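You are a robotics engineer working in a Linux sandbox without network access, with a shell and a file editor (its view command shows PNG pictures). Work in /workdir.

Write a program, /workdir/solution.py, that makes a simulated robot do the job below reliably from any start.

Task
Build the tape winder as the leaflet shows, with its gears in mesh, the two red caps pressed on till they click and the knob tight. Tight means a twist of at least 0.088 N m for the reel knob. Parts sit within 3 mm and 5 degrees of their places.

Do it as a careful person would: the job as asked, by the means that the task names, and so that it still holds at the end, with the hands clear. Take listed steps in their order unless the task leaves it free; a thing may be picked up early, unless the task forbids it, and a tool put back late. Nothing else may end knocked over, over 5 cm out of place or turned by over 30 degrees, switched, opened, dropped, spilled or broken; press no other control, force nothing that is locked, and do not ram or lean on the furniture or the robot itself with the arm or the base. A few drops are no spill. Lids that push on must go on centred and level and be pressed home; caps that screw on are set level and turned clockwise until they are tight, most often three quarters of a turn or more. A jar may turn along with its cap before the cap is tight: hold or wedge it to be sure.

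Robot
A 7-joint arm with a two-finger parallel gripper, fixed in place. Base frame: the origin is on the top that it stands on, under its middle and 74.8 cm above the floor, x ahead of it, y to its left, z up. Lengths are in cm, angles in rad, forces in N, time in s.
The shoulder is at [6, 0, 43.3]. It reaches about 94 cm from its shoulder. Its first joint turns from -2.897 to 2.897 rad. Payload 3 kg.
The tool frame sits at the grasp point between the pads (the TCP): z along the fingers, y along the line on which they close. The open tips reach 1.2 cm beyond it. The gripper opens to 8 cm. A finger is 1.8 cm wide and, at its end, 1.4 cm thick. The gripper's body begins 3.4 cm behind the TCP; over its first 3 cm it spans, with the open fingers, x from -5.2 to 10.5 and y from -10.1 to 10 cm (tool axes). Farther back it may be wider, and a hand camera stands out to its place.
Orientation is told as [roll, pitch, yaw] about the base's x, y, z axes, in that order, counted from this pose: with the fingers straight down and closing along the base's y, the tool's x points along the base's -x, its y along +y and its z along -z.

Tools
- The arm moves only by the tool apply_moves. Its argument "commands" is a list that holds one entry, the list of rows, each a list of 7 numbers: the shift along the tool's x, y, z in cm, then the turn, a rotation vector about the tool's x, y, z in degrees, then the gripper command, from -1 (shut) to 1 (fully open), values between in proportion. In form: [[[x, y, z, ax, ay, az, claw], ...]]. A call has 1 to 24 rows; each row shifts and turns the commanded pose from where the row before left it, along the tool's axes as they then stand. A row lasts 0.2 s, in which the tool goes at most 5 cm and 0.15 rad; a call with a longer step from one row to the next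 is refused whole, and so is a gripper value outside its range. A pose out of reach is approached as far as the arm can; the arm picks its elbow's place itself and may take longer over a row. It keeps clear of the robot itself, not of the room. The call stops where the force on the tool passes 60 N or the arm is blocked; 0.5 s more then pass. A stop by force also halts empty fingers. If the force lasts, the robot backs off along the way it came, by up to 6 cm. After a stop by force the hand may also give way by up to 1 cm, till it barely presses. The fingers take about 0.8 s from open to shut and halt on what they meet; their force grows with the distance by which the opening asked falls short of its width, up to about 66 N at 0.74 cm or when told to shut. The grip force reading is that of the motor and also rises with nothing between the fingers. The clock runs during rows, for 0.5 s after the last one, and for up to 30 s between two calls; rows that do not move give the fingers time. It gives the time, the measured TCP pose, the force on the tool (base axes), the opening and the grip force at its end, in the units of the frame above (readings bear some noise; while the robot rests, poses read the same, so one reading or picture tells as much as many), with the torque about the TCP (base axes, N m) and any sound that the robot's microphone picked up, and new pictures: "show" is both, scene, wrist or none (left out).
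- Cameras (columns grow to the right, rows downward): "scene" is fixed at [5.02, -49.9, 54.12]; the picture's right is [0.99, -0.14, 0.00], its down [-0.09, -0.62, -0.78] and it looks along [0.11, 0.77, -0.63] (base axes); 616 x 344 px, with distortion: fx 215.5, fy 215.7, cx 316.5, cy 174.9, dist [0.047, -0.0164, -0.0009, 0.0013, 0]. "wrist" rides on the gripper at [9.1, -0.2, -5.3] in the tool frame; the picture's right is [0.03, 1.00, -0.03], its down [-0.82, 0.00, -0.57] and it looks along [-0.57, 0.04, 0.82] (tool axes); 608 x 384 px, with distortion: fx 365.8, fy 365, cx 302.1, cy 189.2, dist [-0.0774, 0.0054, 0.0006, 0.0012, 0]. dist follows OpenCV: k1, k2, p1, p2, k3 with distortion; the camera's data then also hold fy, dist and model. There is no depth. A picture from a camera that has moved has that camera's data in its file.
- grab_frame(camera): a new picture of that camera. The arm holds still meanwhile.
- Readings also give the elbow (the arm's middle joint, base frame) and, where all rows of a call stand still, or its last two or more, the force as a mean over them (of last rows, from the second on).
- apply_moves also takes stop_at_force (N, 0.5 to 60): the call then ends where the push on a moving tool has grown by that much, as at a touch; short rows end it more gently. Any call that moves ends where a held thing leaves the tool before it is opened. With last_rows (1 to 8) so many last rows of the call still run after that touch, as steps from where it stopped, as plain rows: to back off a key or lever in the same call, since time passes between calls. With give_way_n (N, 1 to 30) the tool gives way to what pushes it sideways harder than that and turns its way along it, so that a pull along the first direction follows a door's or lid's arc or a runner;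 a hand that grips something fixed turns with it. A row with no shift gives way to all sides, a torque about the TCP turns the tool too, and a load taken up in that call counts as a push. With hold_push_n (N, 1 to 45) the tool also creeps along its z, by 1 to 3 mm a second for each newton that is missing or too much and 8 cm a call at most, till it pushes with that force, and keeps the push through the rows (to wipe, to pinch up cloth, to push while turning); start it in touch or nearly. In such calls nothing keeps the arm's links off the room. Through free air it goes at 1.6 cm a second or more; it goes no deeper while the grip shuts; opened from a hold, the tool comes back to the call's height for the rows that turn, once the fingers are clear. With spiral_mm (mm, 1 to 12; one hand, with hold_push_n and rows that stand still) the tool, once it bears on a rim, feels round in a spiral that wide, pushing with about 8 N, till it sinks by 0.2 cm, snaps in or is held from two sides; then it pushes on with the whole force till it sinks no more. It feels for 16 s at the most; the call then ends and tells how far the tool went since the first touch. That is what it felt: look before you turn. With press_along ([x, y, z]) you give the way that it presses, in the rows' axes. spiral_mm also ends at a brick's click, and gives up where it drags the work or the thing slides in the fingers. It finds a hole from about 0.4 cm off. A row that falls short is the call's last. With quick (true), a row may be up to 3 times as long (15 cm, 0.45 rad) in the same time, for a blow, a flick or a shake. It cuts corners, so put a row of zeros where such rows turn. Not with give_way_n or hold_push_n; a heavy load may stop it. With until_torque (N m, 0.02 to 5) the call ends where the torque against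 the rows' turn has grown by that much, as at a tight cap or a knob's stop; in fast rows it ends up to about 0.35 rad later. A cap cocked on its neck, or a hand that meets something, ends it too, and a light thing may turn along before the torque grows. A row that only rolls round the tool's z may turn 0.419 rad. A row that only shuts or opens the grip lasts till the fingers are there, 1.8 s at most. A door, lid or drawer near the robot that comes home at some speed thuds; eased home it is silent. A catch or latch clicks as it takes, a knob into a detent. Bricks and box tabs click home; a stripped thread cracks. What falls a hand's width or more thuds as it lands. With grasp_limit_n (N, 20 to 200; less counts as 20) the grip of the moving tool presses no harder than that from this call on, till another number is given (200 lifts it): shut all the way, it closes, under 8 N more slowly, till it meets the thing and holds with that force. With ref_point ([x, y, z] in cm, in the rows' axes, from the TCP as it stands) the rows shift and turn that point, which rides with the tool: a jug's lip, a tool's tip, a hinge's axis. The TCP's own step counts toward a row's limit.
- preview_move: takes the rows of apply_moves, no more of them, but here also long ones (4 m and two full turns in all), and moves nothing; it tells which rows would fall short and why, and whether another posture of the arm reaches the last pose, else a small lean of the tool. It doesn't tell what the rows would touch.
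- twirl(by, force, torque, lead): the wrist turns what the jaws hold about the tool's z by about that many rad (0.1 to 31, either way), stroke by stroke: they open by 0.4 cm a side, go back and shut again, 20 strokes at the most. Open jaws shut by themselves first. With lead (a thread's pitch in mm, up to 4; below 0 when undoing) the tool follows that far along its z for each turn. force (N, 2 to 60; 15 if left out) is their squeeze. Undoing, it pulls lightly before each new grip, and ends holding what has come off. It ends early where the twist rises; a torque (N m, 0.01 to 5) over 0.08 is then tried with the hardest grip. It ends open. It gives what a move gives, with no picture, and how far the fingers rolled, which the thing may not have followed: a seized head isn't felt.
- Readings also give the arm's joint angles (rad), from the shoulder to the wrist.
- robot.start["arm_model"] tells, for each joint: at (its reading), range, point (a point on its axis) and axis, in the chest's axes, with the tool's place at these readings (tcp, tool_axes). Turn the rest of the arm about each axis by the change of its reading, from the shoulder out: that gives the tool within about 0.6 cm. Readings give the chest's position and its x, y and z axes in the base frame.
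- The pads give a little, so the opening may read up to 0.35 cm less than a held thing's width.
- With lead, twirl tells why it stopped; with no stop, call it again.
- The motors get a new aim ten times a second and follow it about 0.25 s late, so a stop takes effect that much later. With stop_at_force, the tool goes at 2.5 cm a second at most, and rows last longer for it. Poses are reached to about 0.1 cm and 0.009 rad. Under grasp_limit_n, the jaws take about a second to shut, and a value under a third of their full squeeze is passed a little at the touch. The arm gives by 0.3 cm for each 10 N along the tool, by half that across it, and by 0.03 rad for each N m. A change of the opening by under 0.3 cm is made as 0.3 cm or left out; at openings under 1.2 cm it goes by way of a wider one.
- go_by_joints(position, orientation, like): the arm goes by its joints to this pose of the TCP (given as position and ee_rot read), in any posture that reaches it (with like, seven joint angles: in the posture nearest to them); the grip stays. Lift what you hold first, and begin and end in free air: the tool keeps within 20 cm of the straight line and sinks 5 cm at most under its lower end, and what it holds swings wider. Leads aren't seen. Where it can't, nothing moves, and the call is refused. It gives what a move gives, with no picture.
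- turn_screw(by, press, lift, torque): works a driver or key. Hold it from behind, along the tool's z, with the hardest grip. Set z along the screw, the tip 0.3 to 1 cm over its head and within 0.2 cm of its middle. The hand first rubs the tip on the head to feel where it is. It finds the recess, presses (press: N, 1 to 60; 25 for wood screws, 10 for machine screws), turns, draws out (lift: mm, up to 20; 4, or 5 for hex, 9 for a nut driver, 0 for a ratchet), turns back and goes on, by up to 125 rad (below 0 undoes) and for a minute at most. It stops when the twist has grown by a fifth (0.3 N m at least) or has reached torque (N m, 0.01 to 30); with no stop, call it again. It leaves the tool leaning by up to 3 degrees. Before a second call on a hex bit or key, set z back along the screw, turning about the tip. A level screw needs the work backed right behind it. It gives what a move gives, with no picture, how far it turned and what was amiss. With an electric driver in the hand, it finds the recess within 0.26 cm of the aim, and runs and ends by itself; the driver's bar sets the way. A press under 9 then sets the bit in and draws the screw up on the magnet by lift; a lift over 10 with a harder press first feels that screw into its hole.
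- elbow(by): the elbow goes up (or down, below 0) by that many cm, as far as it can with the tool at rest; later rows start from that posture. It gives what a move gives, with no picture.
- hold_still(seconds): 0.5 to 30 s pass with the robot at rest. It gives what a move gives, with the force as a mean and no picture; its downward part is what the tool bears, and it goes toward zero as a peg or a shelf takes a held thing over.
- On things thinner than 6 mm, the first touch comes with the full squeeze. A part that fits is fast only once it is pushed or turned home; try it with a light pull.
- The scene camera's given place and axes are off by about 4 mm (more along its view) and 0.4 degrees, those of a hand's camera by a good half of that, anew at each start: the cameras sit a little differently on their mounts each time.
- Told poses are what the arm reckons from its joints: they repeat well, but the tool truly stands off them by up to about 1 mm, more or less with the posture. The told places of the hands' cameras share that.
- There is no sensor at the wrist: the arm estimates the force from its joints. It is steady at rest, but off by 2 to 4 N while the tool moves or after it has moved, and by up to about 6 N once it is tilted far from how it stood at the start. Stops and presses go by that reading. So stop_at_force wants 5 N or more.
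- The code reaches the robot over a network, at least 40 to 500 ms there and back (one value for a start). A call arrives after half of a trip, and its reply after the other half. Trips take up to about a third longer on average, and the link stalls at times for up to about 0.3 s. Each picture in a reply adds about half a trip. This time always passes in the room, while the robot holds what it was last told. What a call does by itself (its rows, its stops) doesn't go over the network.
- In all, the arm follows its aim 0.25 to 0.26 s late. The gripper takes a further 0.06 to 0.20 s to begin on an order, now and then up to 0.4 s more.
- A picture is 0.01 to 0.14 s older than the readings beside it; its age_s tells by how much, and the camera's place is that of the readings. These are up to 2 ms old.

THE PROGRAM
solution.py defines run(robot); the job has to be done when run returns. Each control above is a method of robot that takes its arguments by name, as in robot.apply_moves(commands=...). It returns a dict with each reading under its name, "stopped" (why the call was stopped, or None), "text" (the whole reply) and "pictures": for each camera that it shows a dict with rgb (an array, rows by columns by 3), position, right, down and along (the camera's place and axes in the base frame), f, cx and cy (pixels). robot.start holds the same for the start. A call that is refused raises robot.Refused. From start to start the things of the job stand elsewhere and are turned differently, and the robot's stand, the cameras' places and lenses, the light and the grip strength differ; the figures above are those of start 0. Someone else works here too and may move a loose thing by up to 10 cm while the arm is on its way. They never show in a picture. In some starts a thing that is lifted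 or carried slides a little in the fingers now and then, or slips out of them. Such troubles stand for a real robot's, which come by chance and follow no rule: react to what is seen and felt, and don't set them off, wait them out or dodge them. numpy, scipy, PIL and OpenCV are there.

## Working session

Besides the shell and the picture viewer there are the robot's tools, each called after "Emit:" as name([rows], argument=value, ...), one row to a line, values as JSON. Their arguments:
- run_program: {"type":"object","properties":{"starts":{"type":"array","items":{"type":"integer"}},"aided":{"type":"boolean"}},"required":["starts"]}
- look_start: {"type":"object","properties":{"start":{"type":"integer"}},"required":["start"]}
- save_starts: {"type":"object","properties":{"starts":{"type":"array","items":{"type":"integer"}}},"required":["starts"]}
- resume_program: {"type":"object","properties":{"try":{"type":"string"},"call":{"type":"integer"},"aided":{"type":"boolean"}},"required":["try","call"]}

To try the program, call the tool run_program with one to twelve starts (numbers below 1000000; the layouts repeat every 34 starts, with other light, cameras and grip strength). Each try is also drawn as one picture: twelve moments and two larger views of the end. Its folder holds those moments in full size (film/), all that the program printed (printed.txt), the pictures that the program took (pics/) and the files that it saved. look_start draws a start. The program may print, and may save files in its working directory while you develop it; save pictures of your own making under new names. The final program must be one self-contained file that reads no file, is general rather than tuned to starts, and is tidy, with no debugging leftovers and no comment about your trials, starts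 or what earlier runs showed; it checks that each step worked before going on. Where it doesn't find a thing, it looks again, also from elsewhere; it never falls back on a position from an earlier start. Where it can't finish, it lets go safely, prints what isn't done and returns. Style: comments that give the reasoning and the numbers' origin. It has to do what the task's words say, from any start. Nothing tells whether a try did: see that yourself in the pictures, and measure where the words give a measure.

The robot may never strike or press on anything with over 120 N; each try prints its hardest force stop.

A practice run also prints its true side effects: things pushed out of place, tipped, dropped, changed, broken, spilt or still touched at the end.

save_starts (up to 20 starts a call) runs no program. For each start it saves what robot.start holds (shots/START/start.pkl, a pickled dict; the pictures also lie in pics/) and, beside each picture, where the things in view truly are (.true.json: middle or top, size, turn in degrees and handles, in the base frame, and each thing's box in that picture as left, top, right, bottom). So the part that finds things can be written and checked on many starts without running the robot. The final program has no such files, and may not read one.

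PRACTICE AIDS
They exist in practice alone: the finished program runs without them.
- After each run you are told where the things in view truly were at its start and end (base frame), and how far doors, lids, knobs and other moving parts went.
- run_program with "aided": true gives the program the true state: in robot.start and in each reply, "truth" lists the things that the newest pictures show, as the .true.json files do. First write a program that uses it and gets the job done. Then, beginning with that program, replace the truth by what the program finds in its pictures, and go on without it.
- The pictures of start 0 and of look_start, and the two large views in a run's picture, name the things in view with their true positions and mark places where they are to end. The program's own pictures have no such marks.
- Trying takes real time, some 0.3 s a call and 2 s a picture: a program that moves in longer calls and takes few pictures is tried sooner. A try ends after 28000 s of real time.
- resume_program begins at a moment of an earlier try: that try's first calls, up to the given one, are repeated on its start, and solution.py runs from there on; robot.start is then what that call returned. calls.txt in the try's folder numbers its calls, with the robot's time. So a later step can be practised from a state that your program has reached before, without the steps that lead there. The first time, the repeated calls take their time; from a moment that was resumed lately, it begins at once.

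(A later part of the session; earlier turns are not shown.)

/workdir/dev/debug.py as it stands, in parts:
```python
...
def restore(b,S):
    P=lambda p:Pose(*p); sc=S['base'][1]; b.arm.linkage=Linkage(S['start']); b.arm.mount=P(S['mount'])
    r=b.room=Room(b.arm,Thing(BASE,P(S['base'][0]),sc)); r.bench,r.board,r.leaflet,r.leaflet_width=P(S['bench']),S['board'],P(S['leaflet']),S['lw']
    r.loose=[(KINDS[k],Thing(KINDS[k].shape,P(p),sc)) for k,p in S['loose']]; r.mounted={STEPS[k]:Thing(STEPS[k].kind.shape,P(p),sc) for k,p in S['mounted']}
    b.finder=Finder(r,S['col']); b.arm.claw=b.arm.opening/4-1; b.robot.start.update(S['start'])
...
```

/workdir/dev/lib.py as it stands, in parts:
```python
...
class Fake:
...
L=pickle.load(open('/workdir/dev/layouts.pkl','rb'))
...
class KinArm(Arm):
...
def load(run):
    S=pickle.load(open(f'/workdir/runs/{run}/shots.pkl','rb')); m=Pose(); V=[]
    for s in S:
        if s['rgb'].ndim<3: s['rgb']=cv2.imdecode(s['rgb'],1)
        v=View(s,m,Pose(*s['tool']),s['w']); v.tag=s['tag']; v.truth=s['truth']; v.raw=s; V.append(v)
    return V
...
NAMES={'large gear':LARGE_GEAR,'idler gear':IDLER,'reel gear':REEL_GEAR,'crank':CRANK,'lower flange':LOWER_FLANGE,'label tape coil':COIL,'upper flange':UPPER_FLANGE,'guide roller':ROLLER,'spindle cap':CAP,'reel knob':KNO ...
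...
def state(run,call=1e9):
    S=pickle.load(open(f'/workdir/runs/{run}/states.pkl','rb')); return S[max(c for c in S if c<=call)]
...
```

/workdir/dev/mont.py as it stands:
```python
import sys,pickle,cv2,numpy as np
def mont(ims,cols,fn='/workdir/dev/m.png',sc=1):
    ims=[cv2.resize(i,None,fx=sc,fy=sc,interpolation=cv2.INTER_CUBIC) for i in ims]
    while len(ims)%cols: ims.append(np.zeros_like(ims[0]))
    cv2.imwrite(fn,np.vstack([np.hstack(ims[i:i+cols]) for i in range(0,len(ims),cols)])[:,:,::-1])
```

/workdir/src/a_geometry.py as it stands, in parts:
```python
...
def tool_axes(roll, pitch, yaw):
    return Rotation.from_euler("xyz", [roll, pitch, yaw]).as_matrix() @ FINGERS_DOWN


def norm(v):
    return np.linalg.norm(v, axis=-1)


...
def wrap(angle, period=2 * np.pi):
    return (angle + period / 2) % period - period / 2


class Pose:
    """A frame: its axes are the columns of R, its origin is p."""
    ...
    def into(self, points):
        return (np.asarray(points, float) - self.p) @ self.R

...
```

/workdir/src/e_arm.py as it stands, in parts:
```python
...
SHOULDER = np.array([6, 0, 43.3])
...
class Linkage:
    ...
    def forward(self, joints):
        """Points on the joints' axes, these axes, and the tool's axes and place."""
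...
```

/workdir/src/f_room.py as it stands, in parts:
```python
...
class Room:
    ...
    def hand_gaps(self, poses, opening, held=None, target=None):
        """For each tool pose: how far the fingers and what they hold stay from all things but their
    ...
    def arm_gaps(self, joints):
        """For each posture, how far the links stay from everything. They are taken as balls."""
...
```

View /workdir/dev/m.png

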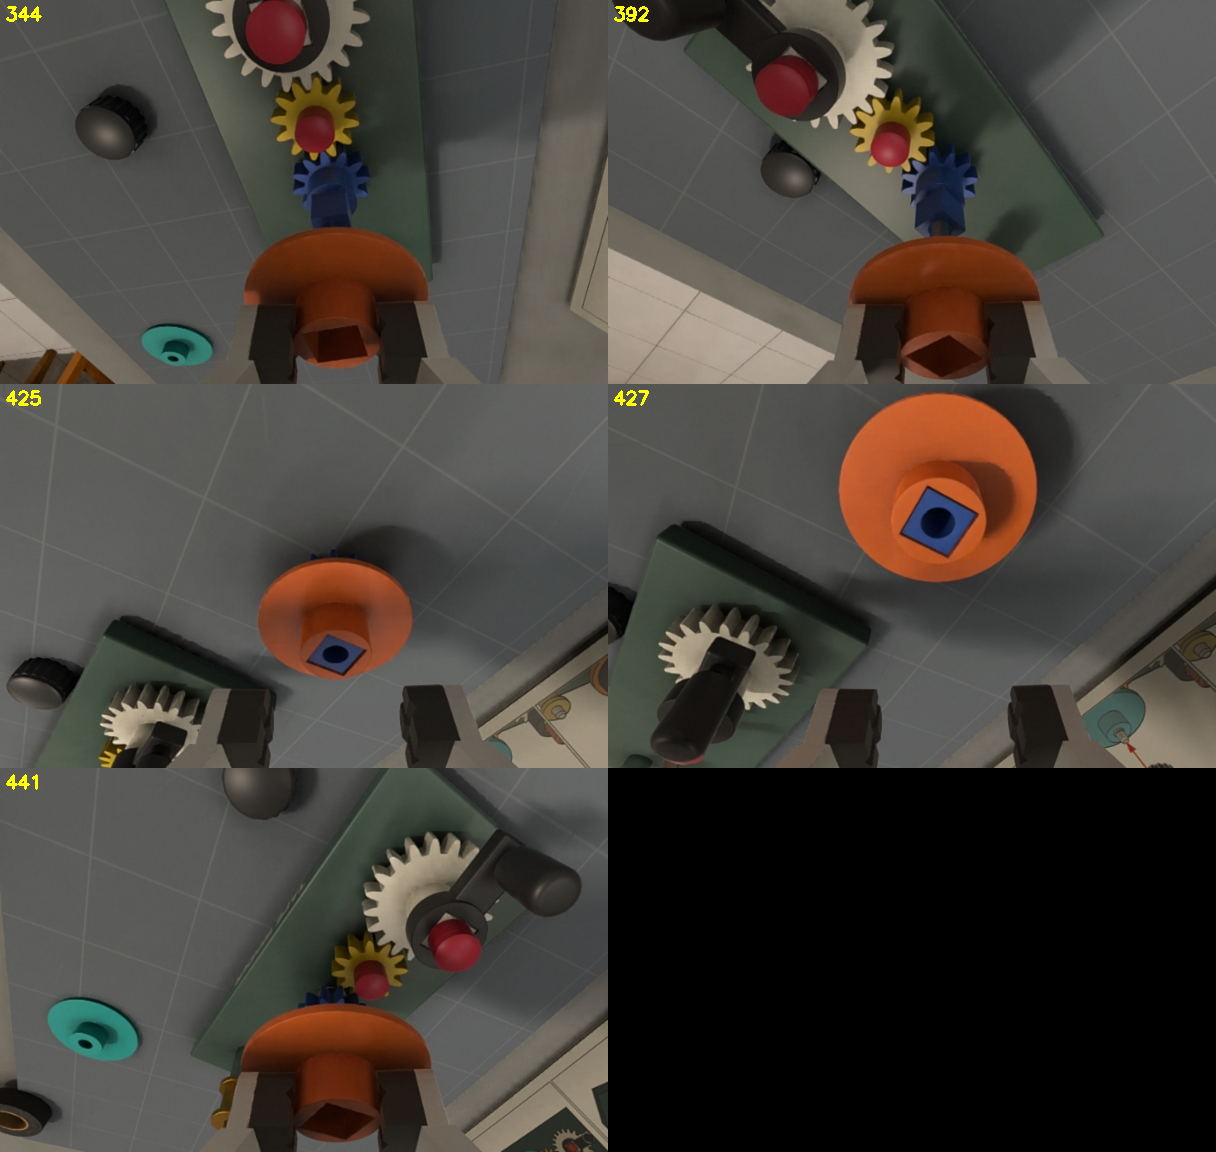

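```bash
cd /workdir/dev && cat > t20.py <<'E'
from lib import *
for s in range(34):
    near=sorted((norm((np.array(t['centre'])-SHOULDER)[:2]),t['name'],t['centre'],t['yaw']) for t in L[s].values() if t['name'] in NAMES)
    if near[0][0]<24: print(s,[(round(float(a),1),b,c,d) for a,b,c,d in near if a<24])
E
python3 t20.py; cd ..; for s in 29 19 2; do echo == $s; W=170 dev/lg 022_start$s | awk '/\] crank/{f=1} /\] red cap/{f=0} f' | grep -v "  gear"; done
```

```text
0 [(22.3, 'spindle cap', [22.8, 14.7, 0.6], -166.0)]
2 [(17.4, 'crank', [21.0, -8.8, 2.1], 175.0)]
7 [(23.0, 'idler gear', [27.4, -8.4, 0.9], -16.0)]
9 [(22.3, 'crank', [16.0, -19.9, 2.1], 13.0)]
11 [(21.2, 'idler gear', [21.7, 14.3, 0.5], 87.0)]
12 [(16.6, 'crank', [21.4, -6.3, 1.9], -91.0), (22.7, 'guide roller', [21.0, -17.1, 1.2], -100.0)]
15 [(20.0, 'crank', [20.9, -13.4, 2.2], 105.0)]
17 [(22.8, 'idler gear', [26.0, -11.0, 0.8], 75.0)]
18 [(15.5, 'crank', [18.9, -8.6, 2.7], -179.0), (21.5, 'large gear', [26.6, -6.0, 2.6], -32.0), (22.7, 'spindle cap', [23.0, -15.1, 1.5], -176.0)]
20 [(21.2, 'crank', [27.1, -1.8, 2.5], -76.0)]
21 [(21.4, 'idler gear', [20.6, -15.7, 1.0], 59.0)]
29 [(15.3, 'crank', [19.8, -6.5, 2.0], -62.0)]
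== 29
[196] crank
[203]   close 0.508 [19.83 -6.58  1.8 ] [ 0.   -0.04 -0.08] 0.502 detour 1.199
[209]   grip [-0.04  0.04 -0.03] -0.103 37.800
[217]   put down [ 58.16 -27.74   1.87] 0.357
[224]   close 0.563 [ 58.11 -27.74   1.88] [-0.05  0.    0.  ] 0.228 detour 0.000
[230]   grip [-0.03 -0.01  0.01] -0.104 37.400
[231]    ! apply_moves None stopped in row 4: the held thing left the tool; the commanded pose is now the measured one False [ 58.59 -28.82   5.48]
[231]   mount gaps 0.186 2.258 0.064
[238]   held 0.143 [0.01 0.   0.72] [ 0.09 -2.21  3.63] 0.000
[238] TROUBLE it has shifted too far between the fingers 0.000
[240] crank
[253]   base 0.506 1 [-0.01 -0.03 -0.05] [-0.11 -0.01  0.03]
[258]   close 0.529 [ 58.34 -28.16   1.88] [0.   0.02 0.04] 0.197 detour 0.000
[264]   grip [-0.01 -0.01 -0.06] -0.104 37.500
[265]   mount gaps 0.723 1.601 3.082
[272]   held 0.614 [-0.06 -0.02 -0.01] [ 0.08 -0.65  0.84] 2.660
[272]   base 0.470 1 [-0.03  0.06 -0.09] [-0.09  0.11  0.  ]
[275]   over [ 0.   -0.03  0.19]
[276]   down [ 0.   -0.04  0.1 ] [-1.1  0.4  0.6] 2.660 37.100
[281]   base 0.425 1 [-0.  -0.  -0.1] [-0.08  0.1   0.07]
[281]   check 0.497 [ 0.11 -0.03  0.21] 4.720
== 19
[184] crank
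[191]   close 0.439 [14.45 25.33  1.94] [ 0.01 -0.02 -0.01] 0.149 detour 0.997
[197]   grip [-0.02 -0.04  0.03] -1.358 9.500
[197] TROUBLE the fingers didn't close on it 0.000
[199] crank
[213]   base 0.446 1 [-0.02 -0.04 -0.02] [-0.   -0.03  0.09]
[219]   close 0.482 [19.52 23.85  1.95] [-0.02  0.    0.03] 0.076 detour 0.400
[225]   grip [ 0.02 -0.01  0.07] -0.028 33.900
[232]   put down [34.88 23.36  1.99] 0.490
[238]   close 0.444 [34.9  23.34  1.95] [ 0.01 -0.02 -0.03] 0.570 detour 0.000
[244]   grip [ 0.04  0.03 -0.01] -0.099 37.100
[245]   mount gaps 0.715 1.758 3.092
[251]   held 0.582 [ 0.04  0.05 -0.  ] [ 0.1  -1.74 -0.17] 2.520
[251]   base 0.373 1 [-0.02 -0.02 -0.07] [-0.1   0.01 -0.12]
[254]   over [-0.09 -0.01  0.16]
[255]   down [0.   0.   0.03] [0.7 0.1 2.5] 2.520 37.500
[260]   base 0.417 1 [-0.04 -0.02 -0.08] [-0.01 -0.06  0.09]
[260]   check 0.494 [0.05 0.04 0.15] 4.385
== 2
[287] crank
[294]   close 0.465 [20.99 -8.82  2.01] [-0.05  0.04 -0.  ] 0.531 detour 0.599
[299]   close 0.385 [20.97 -8.85  1.98] [-0.03 -0.02 -0.03] 0.203 detour 0.209
[305]   grip [ 0.07  0.02 -0.04] -0.078 35.500
[307] REFUSED go_by_joints it found no way there; nothing moved
[308] REFUSED go_by_joints it found no way there; nothing moved
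[309] REFUSED go_by_joints it found no way there; nothing moved
[310] REFUSED go_by_joints it found no way there; nothing moved
[311] REFUSED go_by_joints it found no way there; nothing moved
[312] REFUSED go_by_joints it found no way there; nothing moved
[317]   put down [ 32.45 -26.76   2.01] 0.167
[324]   close 0.440 [ 32.54 -26.88   1.98] [ 0.09 -0.12 -0.01] 0.488 detour 0.000
[330]   grip [-0.01  0.02  0.01] -0.078 35.100
[331]   mount gaps 0.734 2.036 3.088
[338]   held 0.539 [-0.03  0.01 -0.  ] [-0.05 -1.12  0.74] 2.600
[338]   base 0.334 11 [-0.07 -0.01 -0.08] [-0.01  0.09 -0.04]
[341]   over [-0.02  0.06  0.21]
[342]   down [-0.03  0.03  0.05] [-0.8 -1.   2.3] 2.600 35.000
[347]   base 0.352 1 [-0.01  0.   -0.06] [-0.02  0.07  0.13]
[347]   check 0.457 [0.05 0.03 0.15] 4.081
```

```bash
cd /workdir; echo == 6; W=170 dev/lg 022_start6 | awk '/\] crank/{f=1} /\] red cap/{f=0} f' | grep -v "  gear"; echo == 16;  W=170 dev/lg 022_start16 | awk '/\] guide/{f=1} /\] red cap/{f=0} f' | grep -v "  gear"; echo == 23;  W=170 dev/lg 022_start23 | awk '/\] tape/{f=1} /\] upper/{f=0} f' | grep -v -e "  gear" -e gently; echo == 19;  W=170 dev/lg 022_start19 | awk '/\] tape/{f=1} /\] upper/{f=0} f' | grep -v -e "  gear" | head -60; echo == 22;  W=170 dev/lg 022_start22 | awk '/\] lower/{f=1} f' | grep -v -e gently
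```

```text
== 6
[191] crank
[198]   close 0.467 [30.63  7.87  2.38] [ 0.02  0.01 -0.02] 0.479 detour 0.000
[204]   grip [ 0.05  0.01 -0.05] -0.096 32.900
[205]    ! apply_moves None stopped in row 4: the held thing left the tool; the commanded pose is now the measured one False [29.32  7.9   6.04]
[205]   mount gaps -0.305 1.442 3.086
[205] TROUBLE it can't be brought to its spindle as it is held 0.000
[207] crank
[220]   base 0.518 1 [ 0.02 -0.03 -0.03] [-0.03 -0.03 -0.14]
[226]   close 0.483 [30.21  7.89  2.4 ] [-0.01  0.02  0.  ] 0.250 detour 0.000
[232]   grip [-0.01 -0.03  0.01] -0.096 32.800
[239]   put down [42.12  0.8   2.4 ] 0.249
[245]   close 0.490 [42.15  0.78  2.37] [ 0.03 -0.01 -0.02] 0.058 detour 0.000
[251]   grip [-0.    0.04  0.04] -0.096 32.600
[252]   mount gaps 0.744 1.309 3.084
[258]   held 0.396 [-0.04 -0.01 -0.01] [ 0.02 -0.47  0.55] 2.810
[258]   base 0.406 1 [-0.03  0.02 -0.04] [-0.17  0.03 -0.05]
[261]   over [0.02 0.05 0.17]
[262]   down [-0.    0.05  0.05] [ 0.1 -2.6 -0.7] 2.810 32.800
[267]   base 0.425 1 [ 0.01 -0.03 -0.03] [-0.17  0.04 -0.03]
[267]   check 0.493 [0.03 0.06 0.13] 4.023
== 16
[180] guide roller
[185]   close 0.581 [69.75 48.85  1.54] [0.01 0.04 0.  ] 0.408 detour 0.203
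[191]   grip [-0.    0.04  0.08] -2.290 25.500
[191] TROUBLE the fingers didn't close on it 0.000
[193] guide roller
[207]   base 0.525 1 [ 0.01 -0.05 -0.  ] [-0.01 -0.08  0.08]
[212]   close 0.610 [65.51 51.71  1.54] [-0.    0.04 -0.05] 0.299 detour 0.198
[218]   grip [ 0.02 -0.08  0.1 ] -0.180 32.900
[226]   put down [43.1  31.76  1.53] 0.097
[232]   close 0.717 [43.11 31.71  1.59] [ 0.01 -0.05  0.02] 0.260 detour 0.000
[238]   grip [-0.01  0.    0.03] -0.140 32.700
[239]   mount gaps 0.827 1.797 0.050
[245]   held 0.605 [-0.07 -0.    0.08] [ 0.05 -0.21  0.  ] 2.150
[245]   base 0.494 1 [-0.01  0.04 -0.11] [-0.06 -0.06 -0.03]
[248]   over [0.02 0.   0.27]
[249]   down [0.02 0.   2.83] [-1.7 -0.6  0.4] 2.150 32.600
[250]   down [-0.01 -0.01  0.06] [-2.1 -2.8  5.7] 2.150 33.000
[255]   base 0.419 1 [-0.02  0.02 -0.07] [-0.02 -0.08 -0.06]
[255]   check 0.581 [ 0.02 -0.03  0.05] 0.424
[255] crank
[262]   close 0.538 [21.73 26.56  2.16] [-0.02 -0.   -0.03] 0.405 detour 0.400
[268]   grip [0.02 0.03 0.04] -0.037 32.500
[275]   put down [24.65 31.66  2.18] 0.613
[281]   close 0.543 [24.66 31.68  2.18] [ 0.    0.01 -0.03] 0.208 detour 0.000
[287]   grip [ 0.05 -0.   -0.04] -0.100 33.300
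[288]   mount gaps 0.761 2.067 3.082
[295]   held 0.505 [-0.04  0.03 -0.05] [-0.01 -0.82 -0.33] 2.710
[295]   base 0.442 1 [-0.01 -0.06 -0.08] [-0.13  0.04  0.02]
[298]   over [-0.05  0.02  0.17]
[299]   down [0.05 0.   0.05] [ 0.  -0.7  0.9] 2.710 32.800
[304]   base 0.401 1 [ 0.02 -0.03 -0.11] [-0.07 -0.03 -0.14]
[304]   check 0.483 [ 0.09 -0.02  0.19] 3.951
== 23
[306] tape coil
[306] TROUBLE the fingers can't get at it 3.220
[308] tape coil
[321]   base 0.474 1 [-0.06  0.01 -0.05] [-0.13 -0.02  0.05]
[326]   close 0.496 [82.22 34.36  1.39] [-0.    0.1  -0.04] 22.412 detour 0.654
[343]   grip [ 0.01  0.04 -0.01] -0.035 1.100
[351]   put down [68.37  9.63  2.  ] 6.481
[358]   close 0.757 [68.23  9.51  1.44] [-0.15 -0.12  0.  ] 0.281 detour 0.000
[375]   grip [0.02 0.04 0.05] -0.015 1.600
[376]   mount gaps 0.083 1.317 0.050
[382]   held 0.629 [-0.04  0.01  0.04] [-0.07 -0.5  -0.06] 4.840
[382]   base 0.603 1 [ 0.05 -0.02 -0.1 ] [-0.01 -0.11  0.  ]
[385]   over [-0.01 -0.03  0.2 ]
[387]   down [ 0.05  0.   -0.14] [-0.5  0.5  4.7] 4.840 1.200
[392]   base 0.521 1 [ 0.03  0.   -0.05] [ 0.01 -0.07 -0.02]
[392]   check 0.723 [ 0.01 -0.01  0.08] 0.428
== 19
[323] tape coil
[328]   close 0.681 [70.95 44.68  0.76] [ 0.05 -0.06  0.1 ] 19.705 detour 0.529
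[335]   gently 0.100 0.075 0.100
[337]   gently 0.075 0.075 0.000
[339]   gently 0.050 0.075 0.100
[341]   gently 0.025 0.075 0.100
[343]   gently 0.000 -0.015 1.200
[343]   grip [0.01 0.01 0.  ] -0.015 1.200
[351]   put down [57.32 36.49  0.98] 1.876
[358]   close 0.705 [57.3  36.49  0.98] [-0.02 -0.    0.01] 0.214 detour 0.000
[365]   gently 0.100 0.105 0.000
[367]   gently 0.075 0.105 0.000
[369]   gently 0.050 0.105 0.100
[371]   gently 0.025 -0.015 0.000
[373]   gently 0.000 -0.015 0.100
[375]   gently -0.025 -0.015 0.100
[377]   gently -0.050 -0.015 0.100
[379]   gently -0.075 -0.105 0.800
[381]   gently 0.050 0.015 0.100
[383]   gently 0.025 0.015 0.000
[385]   gently 0.000 0.015 0.100
[387]   gently -0.025 0.015 0.000
[389]   gently -0.050 -0.075 0.500
[391]   gently -0.075 -0.075 0.300
[393]   gently -0.100 -0.135 0.500
[395]   gently 0.040 0.075 0.000
[397]   gently 0.015 0.075 0.100
[399]   gently -0.010 -0.015 0.700
[401]   gently -0.035 -0.015 0.300
[403]   gently -0.060 -0.015 0.100
[405]   gently -0.085 -0.105 0.200
[407]   gently 0.030 -0.015 0.000
[409]   gently 0.005 -0.015 0.000
[411]   gently -0.020 -0.015 0.000
[413]   gently -0.045 -0.015 0.100
[415]   gently -0.070 -0.105 0.100
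[415]   grip [-0.03  0.01  0.05] -0.105 0.100
[415] TROUBLE the fingers didn't close on it 4.550
[417] tape coil
[431]   base 0.424 1 [-0.1  -0.03 -0.01] [ 0.01 -0.01 -0.02]
[436]   close 0.670 [57.34 36.62  0.98] [ 0.05 -0.01  0.07] 0.325 detour 0.000
[443]   gently 0.100 0.105 0.000
[445]   gently 0.075 0.105 0.100
[447]   gently 0.050 0.105 0.000
[449]   gently 0.025 -0.015 0.100
[451]   gently 0.000 -0.015 0.000
[453]   gently -0.025 -0.015 0.200
[455]   gently -0.050 -0.015 0.000
[457]   gently -0.075 -0.075 0.800
[457]   grip [0.05 0.05 0.03] -0.075 0.800
[458]   mount gaps 0.097 1.463 0.050
[464]   held 0.266 [-0.07 -0.   -0.24] [ 0.05 -1.14  0.11] 4.580
[464]   base 0.534 1 [ 0.04  0.01 -0.11] [ 0.04 -0.08  0.05]
[467]   over [-0.03  0.04  0.17]
[469]   down [-0.04  0.04  0.24] [ 0.5 -1.1  5. ] 4.550 0.000
[474]   base 0.446 1 [-0.01  0.02 -0.1 ] [ 0.14 -0.14  0.01]
[474]   check 0.722 [-0.04  0.09  0.1 ] 0.202
== 22
[291] lower flange
[296]   close 0.597 [ 35.76 -71.     1.16] [-0.01  0.02  0.  ] 0.087 detour 0.000
[302]   grip [ 0.02 -0.04 -0.01] -0.097 33.000
[303]   mount gaps 0.672 1.562 0.140
[310]   held 0.494 [-0.06 -0.03 -0.01] [0.01 0.26 0.31] 2.140
[310]   base 0.542 1 [ 0.02 -0.06 -0.03] [-0.08  0.02  0.04]
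[310]   gear 0.826 0.586
[310]   gear 5.269 0.414
[313]   over [-0.06  0.    0.22]
[315]   down [-0.05  0.02  0.08] [ 1.1 -0.6  1.4] 2.140 32.900
[320]   base 0.501 1 [ 0.01 -0.03 -0.08] [-0.15 -0.06 -0.15]
[320]   gear 0.921 0.643
[320]   gear 5.916 0.034
[320]   check 0.714 [-0.1  -0.01  0.1 ] 0.306
[320] tape coil
[325]   close 0.720 [ 17.06 -48.72   0.93] [0.02 0.   0.12] 0.628 detour 0.000
[390]   grip [ 0.07  0.06 -0.04] -0.065 1.200
[391]   mount gaps 0.177 1.659 0.050
[397]   held 0.282 [-0.24 -0.08  0.01] [-0.39 -1.85 -0.89] 4.410
[397]   base 0.541 1 [-0.01  0.01 -0.07] [-0.08 -0.07  0.18]
[397]   gear 0.684 0.619
[397]   gear 5.916 0.000
[400]   over [-0.04 -0.07  0.17]
[402]   down [-0.09  0.02 -0.07] [-0.1  0.3  5.3] 4.410 0.100
[407]   base 0.497 1 [ 0.01 -0.01 -0.11] [-0.14 -0.12 -0.05]
[407]   gear 0.829 0.607
[407]   gear 6.202 0.015
[407]   check 0.726 [-0.05  0.01  0.1 ] 0.112
[407] upper flange
[416]   close 0.833 [ 54.51 -68.11   1.01] [-0.08 -0.    0.17] 0.289 detour 0.617
[424]   grip [ 0.02 -0.07 -0.02] -0.105 32.600
[432]   put down [ 31.31 -60.73   1.02] 0.108
[439]   close 0.582 [ 31.39 -60.74   1.01] [ 0.08 -0.01  0.06] 0.066 detour 0.000
[445]   grip [ 0.04 -0.04  0.03] -0.125 33.000
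[446]   mount gaps 0.323 3.101 0.051
[452]   held 0.557 [-0.04  0.01  0.07] [-0.01  0.2   0.01] 1.740
[452]   base 0.548 1 [ 0.02 -0.05 -0.09] [-0.13 -0.09 -0.11]
[452]   gear 0.950 0.664
[452]   gear 6.202 0.000
[455]   over [-0.02  0.02  0.17]
[456]   down [-0.03  0.05  0.08] [-1.3  0.1  1.6] 1.740 33.200
[461]   base 0.485 1 [ 0.02 -0.05 -0.1 ] [-0.03 -0.02 -0.01]
[461]   gear 0.947 0.664
[461]   gear 5.834 0.008
[461]   check 0.597 [-0.11  0.01  0.11] 0.301
[461] reel knob
[466]   close 0.339 [ 20.98 -52.78   0.96] [-0.04  0.01  0.03] 3.932 detour 0.000
[472]   grip [-0.01 -0.03 -0.03] -0.024 32.900
[473]   mount gaps 0.829 4.240 0.043
[479]   held 0.375 [ 0.02 -0.   -0.  ] [ 0.09 -1.   -0.69] 2.540
[479]   base 0.464 1 [-0.02  0.05 -0.1 ] [-0.06  0.01 -0.08]
[479]   gear 1.031 0.670
[479]   gear 5.834 0.000
[482]   over [-0.  -0.   0.2]
[484]   down [-0.   -0.02  0.85] [-0.6  2.4  6.8] 2.500 32.800
[487]   twirl [-0.12  0.12 -0.49] 179.253 9.495 None
[490]   twirl [-0.1   0.1  -0.63] 178.999 9.495 None
[493]   twirl [-0.1   0.08 -0.81] 179.538 9.495 None
[496]   twirl [-0.1   0.08 -0.92] 179.538 9.495 None
[499]    ! twirl None the twist at the wrist rose to the torque asked for False [ 35.83 -45.05   7.85]
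[499]   twirl [-0.1   0.09 -1.07] 179.838 6.091 the twist at the wrist rose to the torque asked for
[503]   tighten -0.000 [-1.6  4.  12.8] 2.500 32.700
[504]   tighten 0.130 [-3.3  5.  12.7] 2.500 33.300
[505]   tighten 0.320 [-3.1  3.6 13.3] 2.500 33.300
[506]   tighten 0.200 [-2.6  2.8 12.7] 2.500 33.200
[509]    ! twirl None the twist at the wrist rose to the torque asked for False [ 35.86 -45.17   7.78]
[509]   twirl [-0.07 -0.03 -1.14] 179.885 0.017 the twist at the wrist rose to the torque asked for
[513]   tighten 0.040 [-2.3  5.7 13.7] 2.520 33.600
[514]   tighten 0.121 [-2.7  4.5 11.8] 2.500 33.000
[515]   tighten 0.310 [-2.3  2.6 11.8] 2.500 33.200
[516]   tighten 0.329 [-0.7  0.8  9.8] 2.500 32.900
[523]   base 0.541 1 [-0.06 -0.07 -0.1 ] [-0.04 -0.07 -0.11]
[523]   gear 0.912 0.617
[523]   gear 5.618 0.012
[523]   check 0.400 [-0.08  0.02  0.1 ] 0.425
[524] real 1640.686 cpu 108.134
```

```bash
cd /workdir/dev && cat t15.py | head -30; cat > t20.py <<'E'
from lib import *
exec(open('debug.py').read().split("def restore")[1].split("_run=run")[0].join(["def restore",""]))
S=state('022_start18',247)
class B: pass
b=B(); b.robot=Fake(18); b.arm=KinArm(b.robot); restore(b,S); room=b.room; arm=b.arm
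print(room.bench.p,np.degrees(room.bench.yaw), room.bench.into(SHOULDER))
T=pickle.load(open('/workdir/runs/022_start18/trace.pkl','rb'))
for c,n,r in T:
    if 209<=c<=219 or 236<=c<=245 or c in(250,253,256,259,262,265,268):
        q=np.array(r['joint angles']); P=Pose(tool_axes(*r['ee_rot']),r['position'])
        pts=arm.linkage.forward(q[None])[0][0]
        print(c,n[:5],r['position'],q,'arm',room.arm_gaps(q[None]),'hand',room.hand_gaps([P],3)[:,0],'elbow',room.bench.into(pts[3]))
# final tilts
for s in (1,6,22,29,2,16,23,19):
    V=load('022_start%d'%s); D={}
    for v in V[-2:]:
        for t in v.truth: D[t['name']]=(t['tilt'],t['yaw'])
    by=D['winder base'][1]
    print(s,{k[:7]:(a,int(wrap(y-by,90))) for k,(a,y) in D.items() if k in NAMES})
E
python3 t20.py
```

```text
from lib import *
def restored(run,call):
    V,_=loadc(run); s=state(run,call); arm,room=kin(int(run.split('start')[1])); sc=s['base'][1]; P=lambda p:Pose(*p)
    room.base=Thing(BASE,P(s['base'][0]),sc); room.bench,room.board,room.leaflet,room.leaflet_width=P(s['bench']),s['board'],P(s['leaflet']),s['lw']
    room.loose=[(KINDS[k],Thing(KINDS[k].shape,P(p),sc)) for k,p in s['loose']]; room.mounted={STEPS[k]:Thing(STEPS[k].kind.shape,P(p),sc) for k,p in s['mounted']}
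    B=Builder.__new__(Builder); B.arm,B.room,B.finder,B.failed=arm,room,Finder(room,s['col']),[]; arm.mount=V[0].mount
    return V,B
if __name__=='__main__':
  for a in sys.argv[1:]:
    run,call,n=a.split(':'); call=int(call); V,B=restored(run,call+3); vs=[v for v in V if v.tag<=call][-int(n):]; t=time.time()
    print('==',a,{(t['name'],*t['centre'],t['tilt']) for v in vs for t in v.truth or [] if 'knob' in t['name'] or 'coil' in t['name']}); B.finder.take_stock(vs); print(time.time()-t)
[ 41.18 -19.86   0.83] -33.45278558821303 [-40.31  -2.82  42.47]
209 apply [50.59, -28.1, 8.56] [-0.64  0.64  0.06  2.23 -0.15  0.27  0.13] arm [6.83] hand [2.88 5.23 4.14] elbow [-14.96  -3.83  63.05]
210 apply [50.57, -28.07, 11.98] [-0.66  0.54  0.08  2.27 -0.13  0.33  0.12] arm [6.86] hand [4.69 8.59 7.56] elbow [-17.01  -3.86  65.35]
211 go_by [26.87, -11.88, 12.3] [-0.38  0.18 -0.12  2.94 -0.16  0.36 -3.21] arm [4.02] hand [10.2  9.8  6.1] elbow [-26.75  -1.    72.14]
212 apply [21.64, -8.89, 7.76] [-0.34  0.4  -0.18  3.03 -0.29  0.06 -3.09] arm [2.47] hand [2.33 5.49 3.58] elbow [-20.83   0.56  68.48]
214 apply [21.69, -8.92, 9.75] [-0.65  0.28 -0.03  3.03 -0.72  0.2  -2.82] arm [5.53] hand [4.16 7.49 4.52] elbow [-23.6   -4.07  70.52]
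215 apply [26.88, -11.92, 12.3] [-0.83  0.19  0.25  2.93 -0.39  0.39 -3.06] arm [7.13] hand [10.22  9.78  6.05] elbow [-26.51  -4.12  72.06]
216 apply [34.59, -16.34, 12.27] [-0.82  0.31  0.27  2.67 -0.34  0.55 -3.1 ] arm [7.7] hand [4.37 8.56 4.8 ] elbow [-23.1   -4.68  70.18]
217 go_by [27.67, -7.59, 7.75] [-1.32  0.56  0.64  2.8  -1.18  0.52 -2.38] arm [10.43] hand [5.17 5.49 3.88] elbow [-20.4  -14.34  65.67]
218 apply [20.03, -4.9, 7.82] [-1.3   0.52  0.47  2.95 -1.51  0.42 -2.17] arm [4.34] hand [2.09 5.56 2.69] elbow [-21.25 -14.44  66.33]
219 apply [19.94, -4.87, 8.76] [-1.32  0.46  0.5   2.99 -1.44  0.41 -2.23] arm [4.48] hand [3.03 6.5  2.29] elbow [-22.4  -13.62  67.57]
236 go_by [24.18, -10.61, 9.77] [-0.48  0.28 -0.03  2.99  0.06  0.23 -3.19] arm [4.28] hand [5.16 7.5  3.32] elbow [-23.71  -1.26  70.57]
237 apply [21.54, -9.11, 7.8] [-0.49  0.39  0.01  3.03  0.15  0.08 -3.25] arm [3.9] hand [2.36 5.53 3.42] elbow [-20.86  -0.87  68.65]
239 apply [24.23, -10.59, 9.75] [-0.43  0.28 -0.05  2.99  0.12  0.23 -3.22] arm [3.77] hand [5.17 7.48 3.28] elbow [-23.71  -0.75  70.54]
240 apply [26.75, -12.09, 12.29] [-0.41  0.18 -0.1   2.94  0.06  0.38 -3.19] arm [4.19] hand [ 9.44 10.02  6.08] elbow [-26.67  -1.17  72.11]
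241 apply [34.57, -16.7, 12.25] [-0.42  0.3  -0.09  2.67  0.06  0.53 -3.19] arm [3.81] hand [4.21 8.55 4.74] elbow [-23.24  -0.8   70.26]
242 go_by [28.93, -6.9, 12.25] [-1.41  0.33  0.84  2.91 -0.63  0.45 -2.54] arm [11.58] hand [9.37 9.97 5.14] elbow [-25.31  -9.96  70.61]
243 apply [20.45, -4.37, 7.64] [-0.39  0.44  0.28  3.03  0.91  0.02 -3.64] arm [0.15] hand [2.24 5.36 1.43] elbow [-20.46   3.38  67.67]
245 apply [20.45, -4.37, 7.63] [-0.39  0.44  0.28  3.03  0.91  0.02 -3.64] arm [0.13] hand [2.23 5.35 1.42] elbow [-20.47   3.4   67.67]
250 apply [20.89, -4.5, 8.28] [-0.28  0.39  0.2   3.03  0.95  0.09 -3.66] arm [-1.01] hand [2.63 6.   2.08] elbow [-22.19   4.61  68.63]
253 apply [21.25, -4.65, 8.94] [-0.12  0.34  0.06  3.03  0.95  0.16 -3.64] arm [-2.25] hand [3.2  6.65 2.83] elbow [-24.11   5.92  69.47]
256 apply [21.63, -4.79, 9.66] [ 0.07  0.31 -0.11  3.03  0.97  0.23 -3.65] arm [-3.29] hand [3.88 7.37 3.14] elbow [-25.99   7.03  70.14]
259 apply [22.33, -5.07, 11.12] [ 0.58  0.28 -0.59  3.03  0.99  0.38 -3.64] arm [-5.51] hand [4.87 8.81 3.39] elbow [-30.1    9.42  71.  ]
262 apply [23.23, -5.51, 13.36] [ 1.22  0.35 -1.2   3.03  1.02  0.59 -3.65] arm [-8.11] hand [ 6.25 11.05  3.53] elbow [-36.07  12.29  71.13]
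265 apply [23.62, -5.73, 14.44] [ 1.4   0.41 -1.37  3.04  1.02  0.68 -3.65] arm [-8.97] hand [ 7.07 12.14  3.53] elbow [-38.54  13.24  70.88]
268 apply [23.84, -5.6, 14.88] [ 1.46  0.42 -1.44  3.04  1.02  0.71 -3.65] arm [-8.93] hand [ 7.46 12.6   3.53] elbow [-39.29  13.2   70.93]
1 {'large g': (0, -2), 'idler g': (0, -15), 'reel ge': (0, -1), 'crank': (3, -2), 'lower f': (0, -1), 'label t': (0, 12), 'upper f': (0, -9), 'guide r': (0, 27), 'spindle': (0, -44), 'reel kn': (0, -26)}
6 {'large g': (0, -1), 'idler g': (0, -14), 'reel ge': (0, -2), 'crank': (3, 0), 'lower f': (0, -2), 'label t': (0, -9), 'upper f': (0, 37), 'guide r': (0, 31), 'spindle': (0, -25), 'reel kn': (0, -7)}
22 {'large g': (0, 1), 'idler g': (0, 10), 'reel ge': (0, 7), 'crank': (3, 0), 'lower f': (0, 7), 'label t': (0, -12), 'upper f': (0, 23), 'guide r': (0, -18), 'spindle': (0, 31), 'reel kn': (0, 6)}
29 {'large g': (0, 1), 'idler g': (0, -45), 'reel ge': (0, 0), 'crank': (3, 1), 'lower f': (0, 0), 'label t': (0, -17), 'upper f': (0, -13), 'guide r': (0, 29), 'spindle': (0, 41), 'reel kn': (0, -41)}
2 {'large g': (0, 1), 'idler g': (0, -45), 'reel ge': (0, -1), 'crank': (3, 1), 'lower f': (0, -1), 'label t': (0, -36), 'upper f': (0, 21), 'guide r': (0, -37), 'spindle': (0, -3), 'reel kn': (0, 34)}
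16 {'large g': (0, -1), 'idler g': (0, 16), 'reel ge': (0, -2), 'crank': (3, -1), 'lower f': (0, -2), 'label t': (0, 7), 'upper f': (0, -30), 'guide r': (0, -32), 'spindle': (0, 15), 'reel kn': (0, -35)}
23 {'large g': (0, 0), 'idler g': (0, 15), 'reel ge': (0, 1), 'crank': (3, 0), 'lower f': (0, 1), 'label t': (0, 16), 'upper f': (0, -38), 'guide r': (0, 21), 'spindle': (0, -43), 'reel kn': (0, -22)}
19 {'large g': (0, 0), 'idler g': (0, -16), 'reel ge': (0, 0), 'crank': (3, 0), 'lower f': (0, 0), 'label t': (0, -30), 'upper f': (0, 30), 'guide r': (0, 13), 'spindle': (0, 3), 'reel kn': (0, -24)}
```

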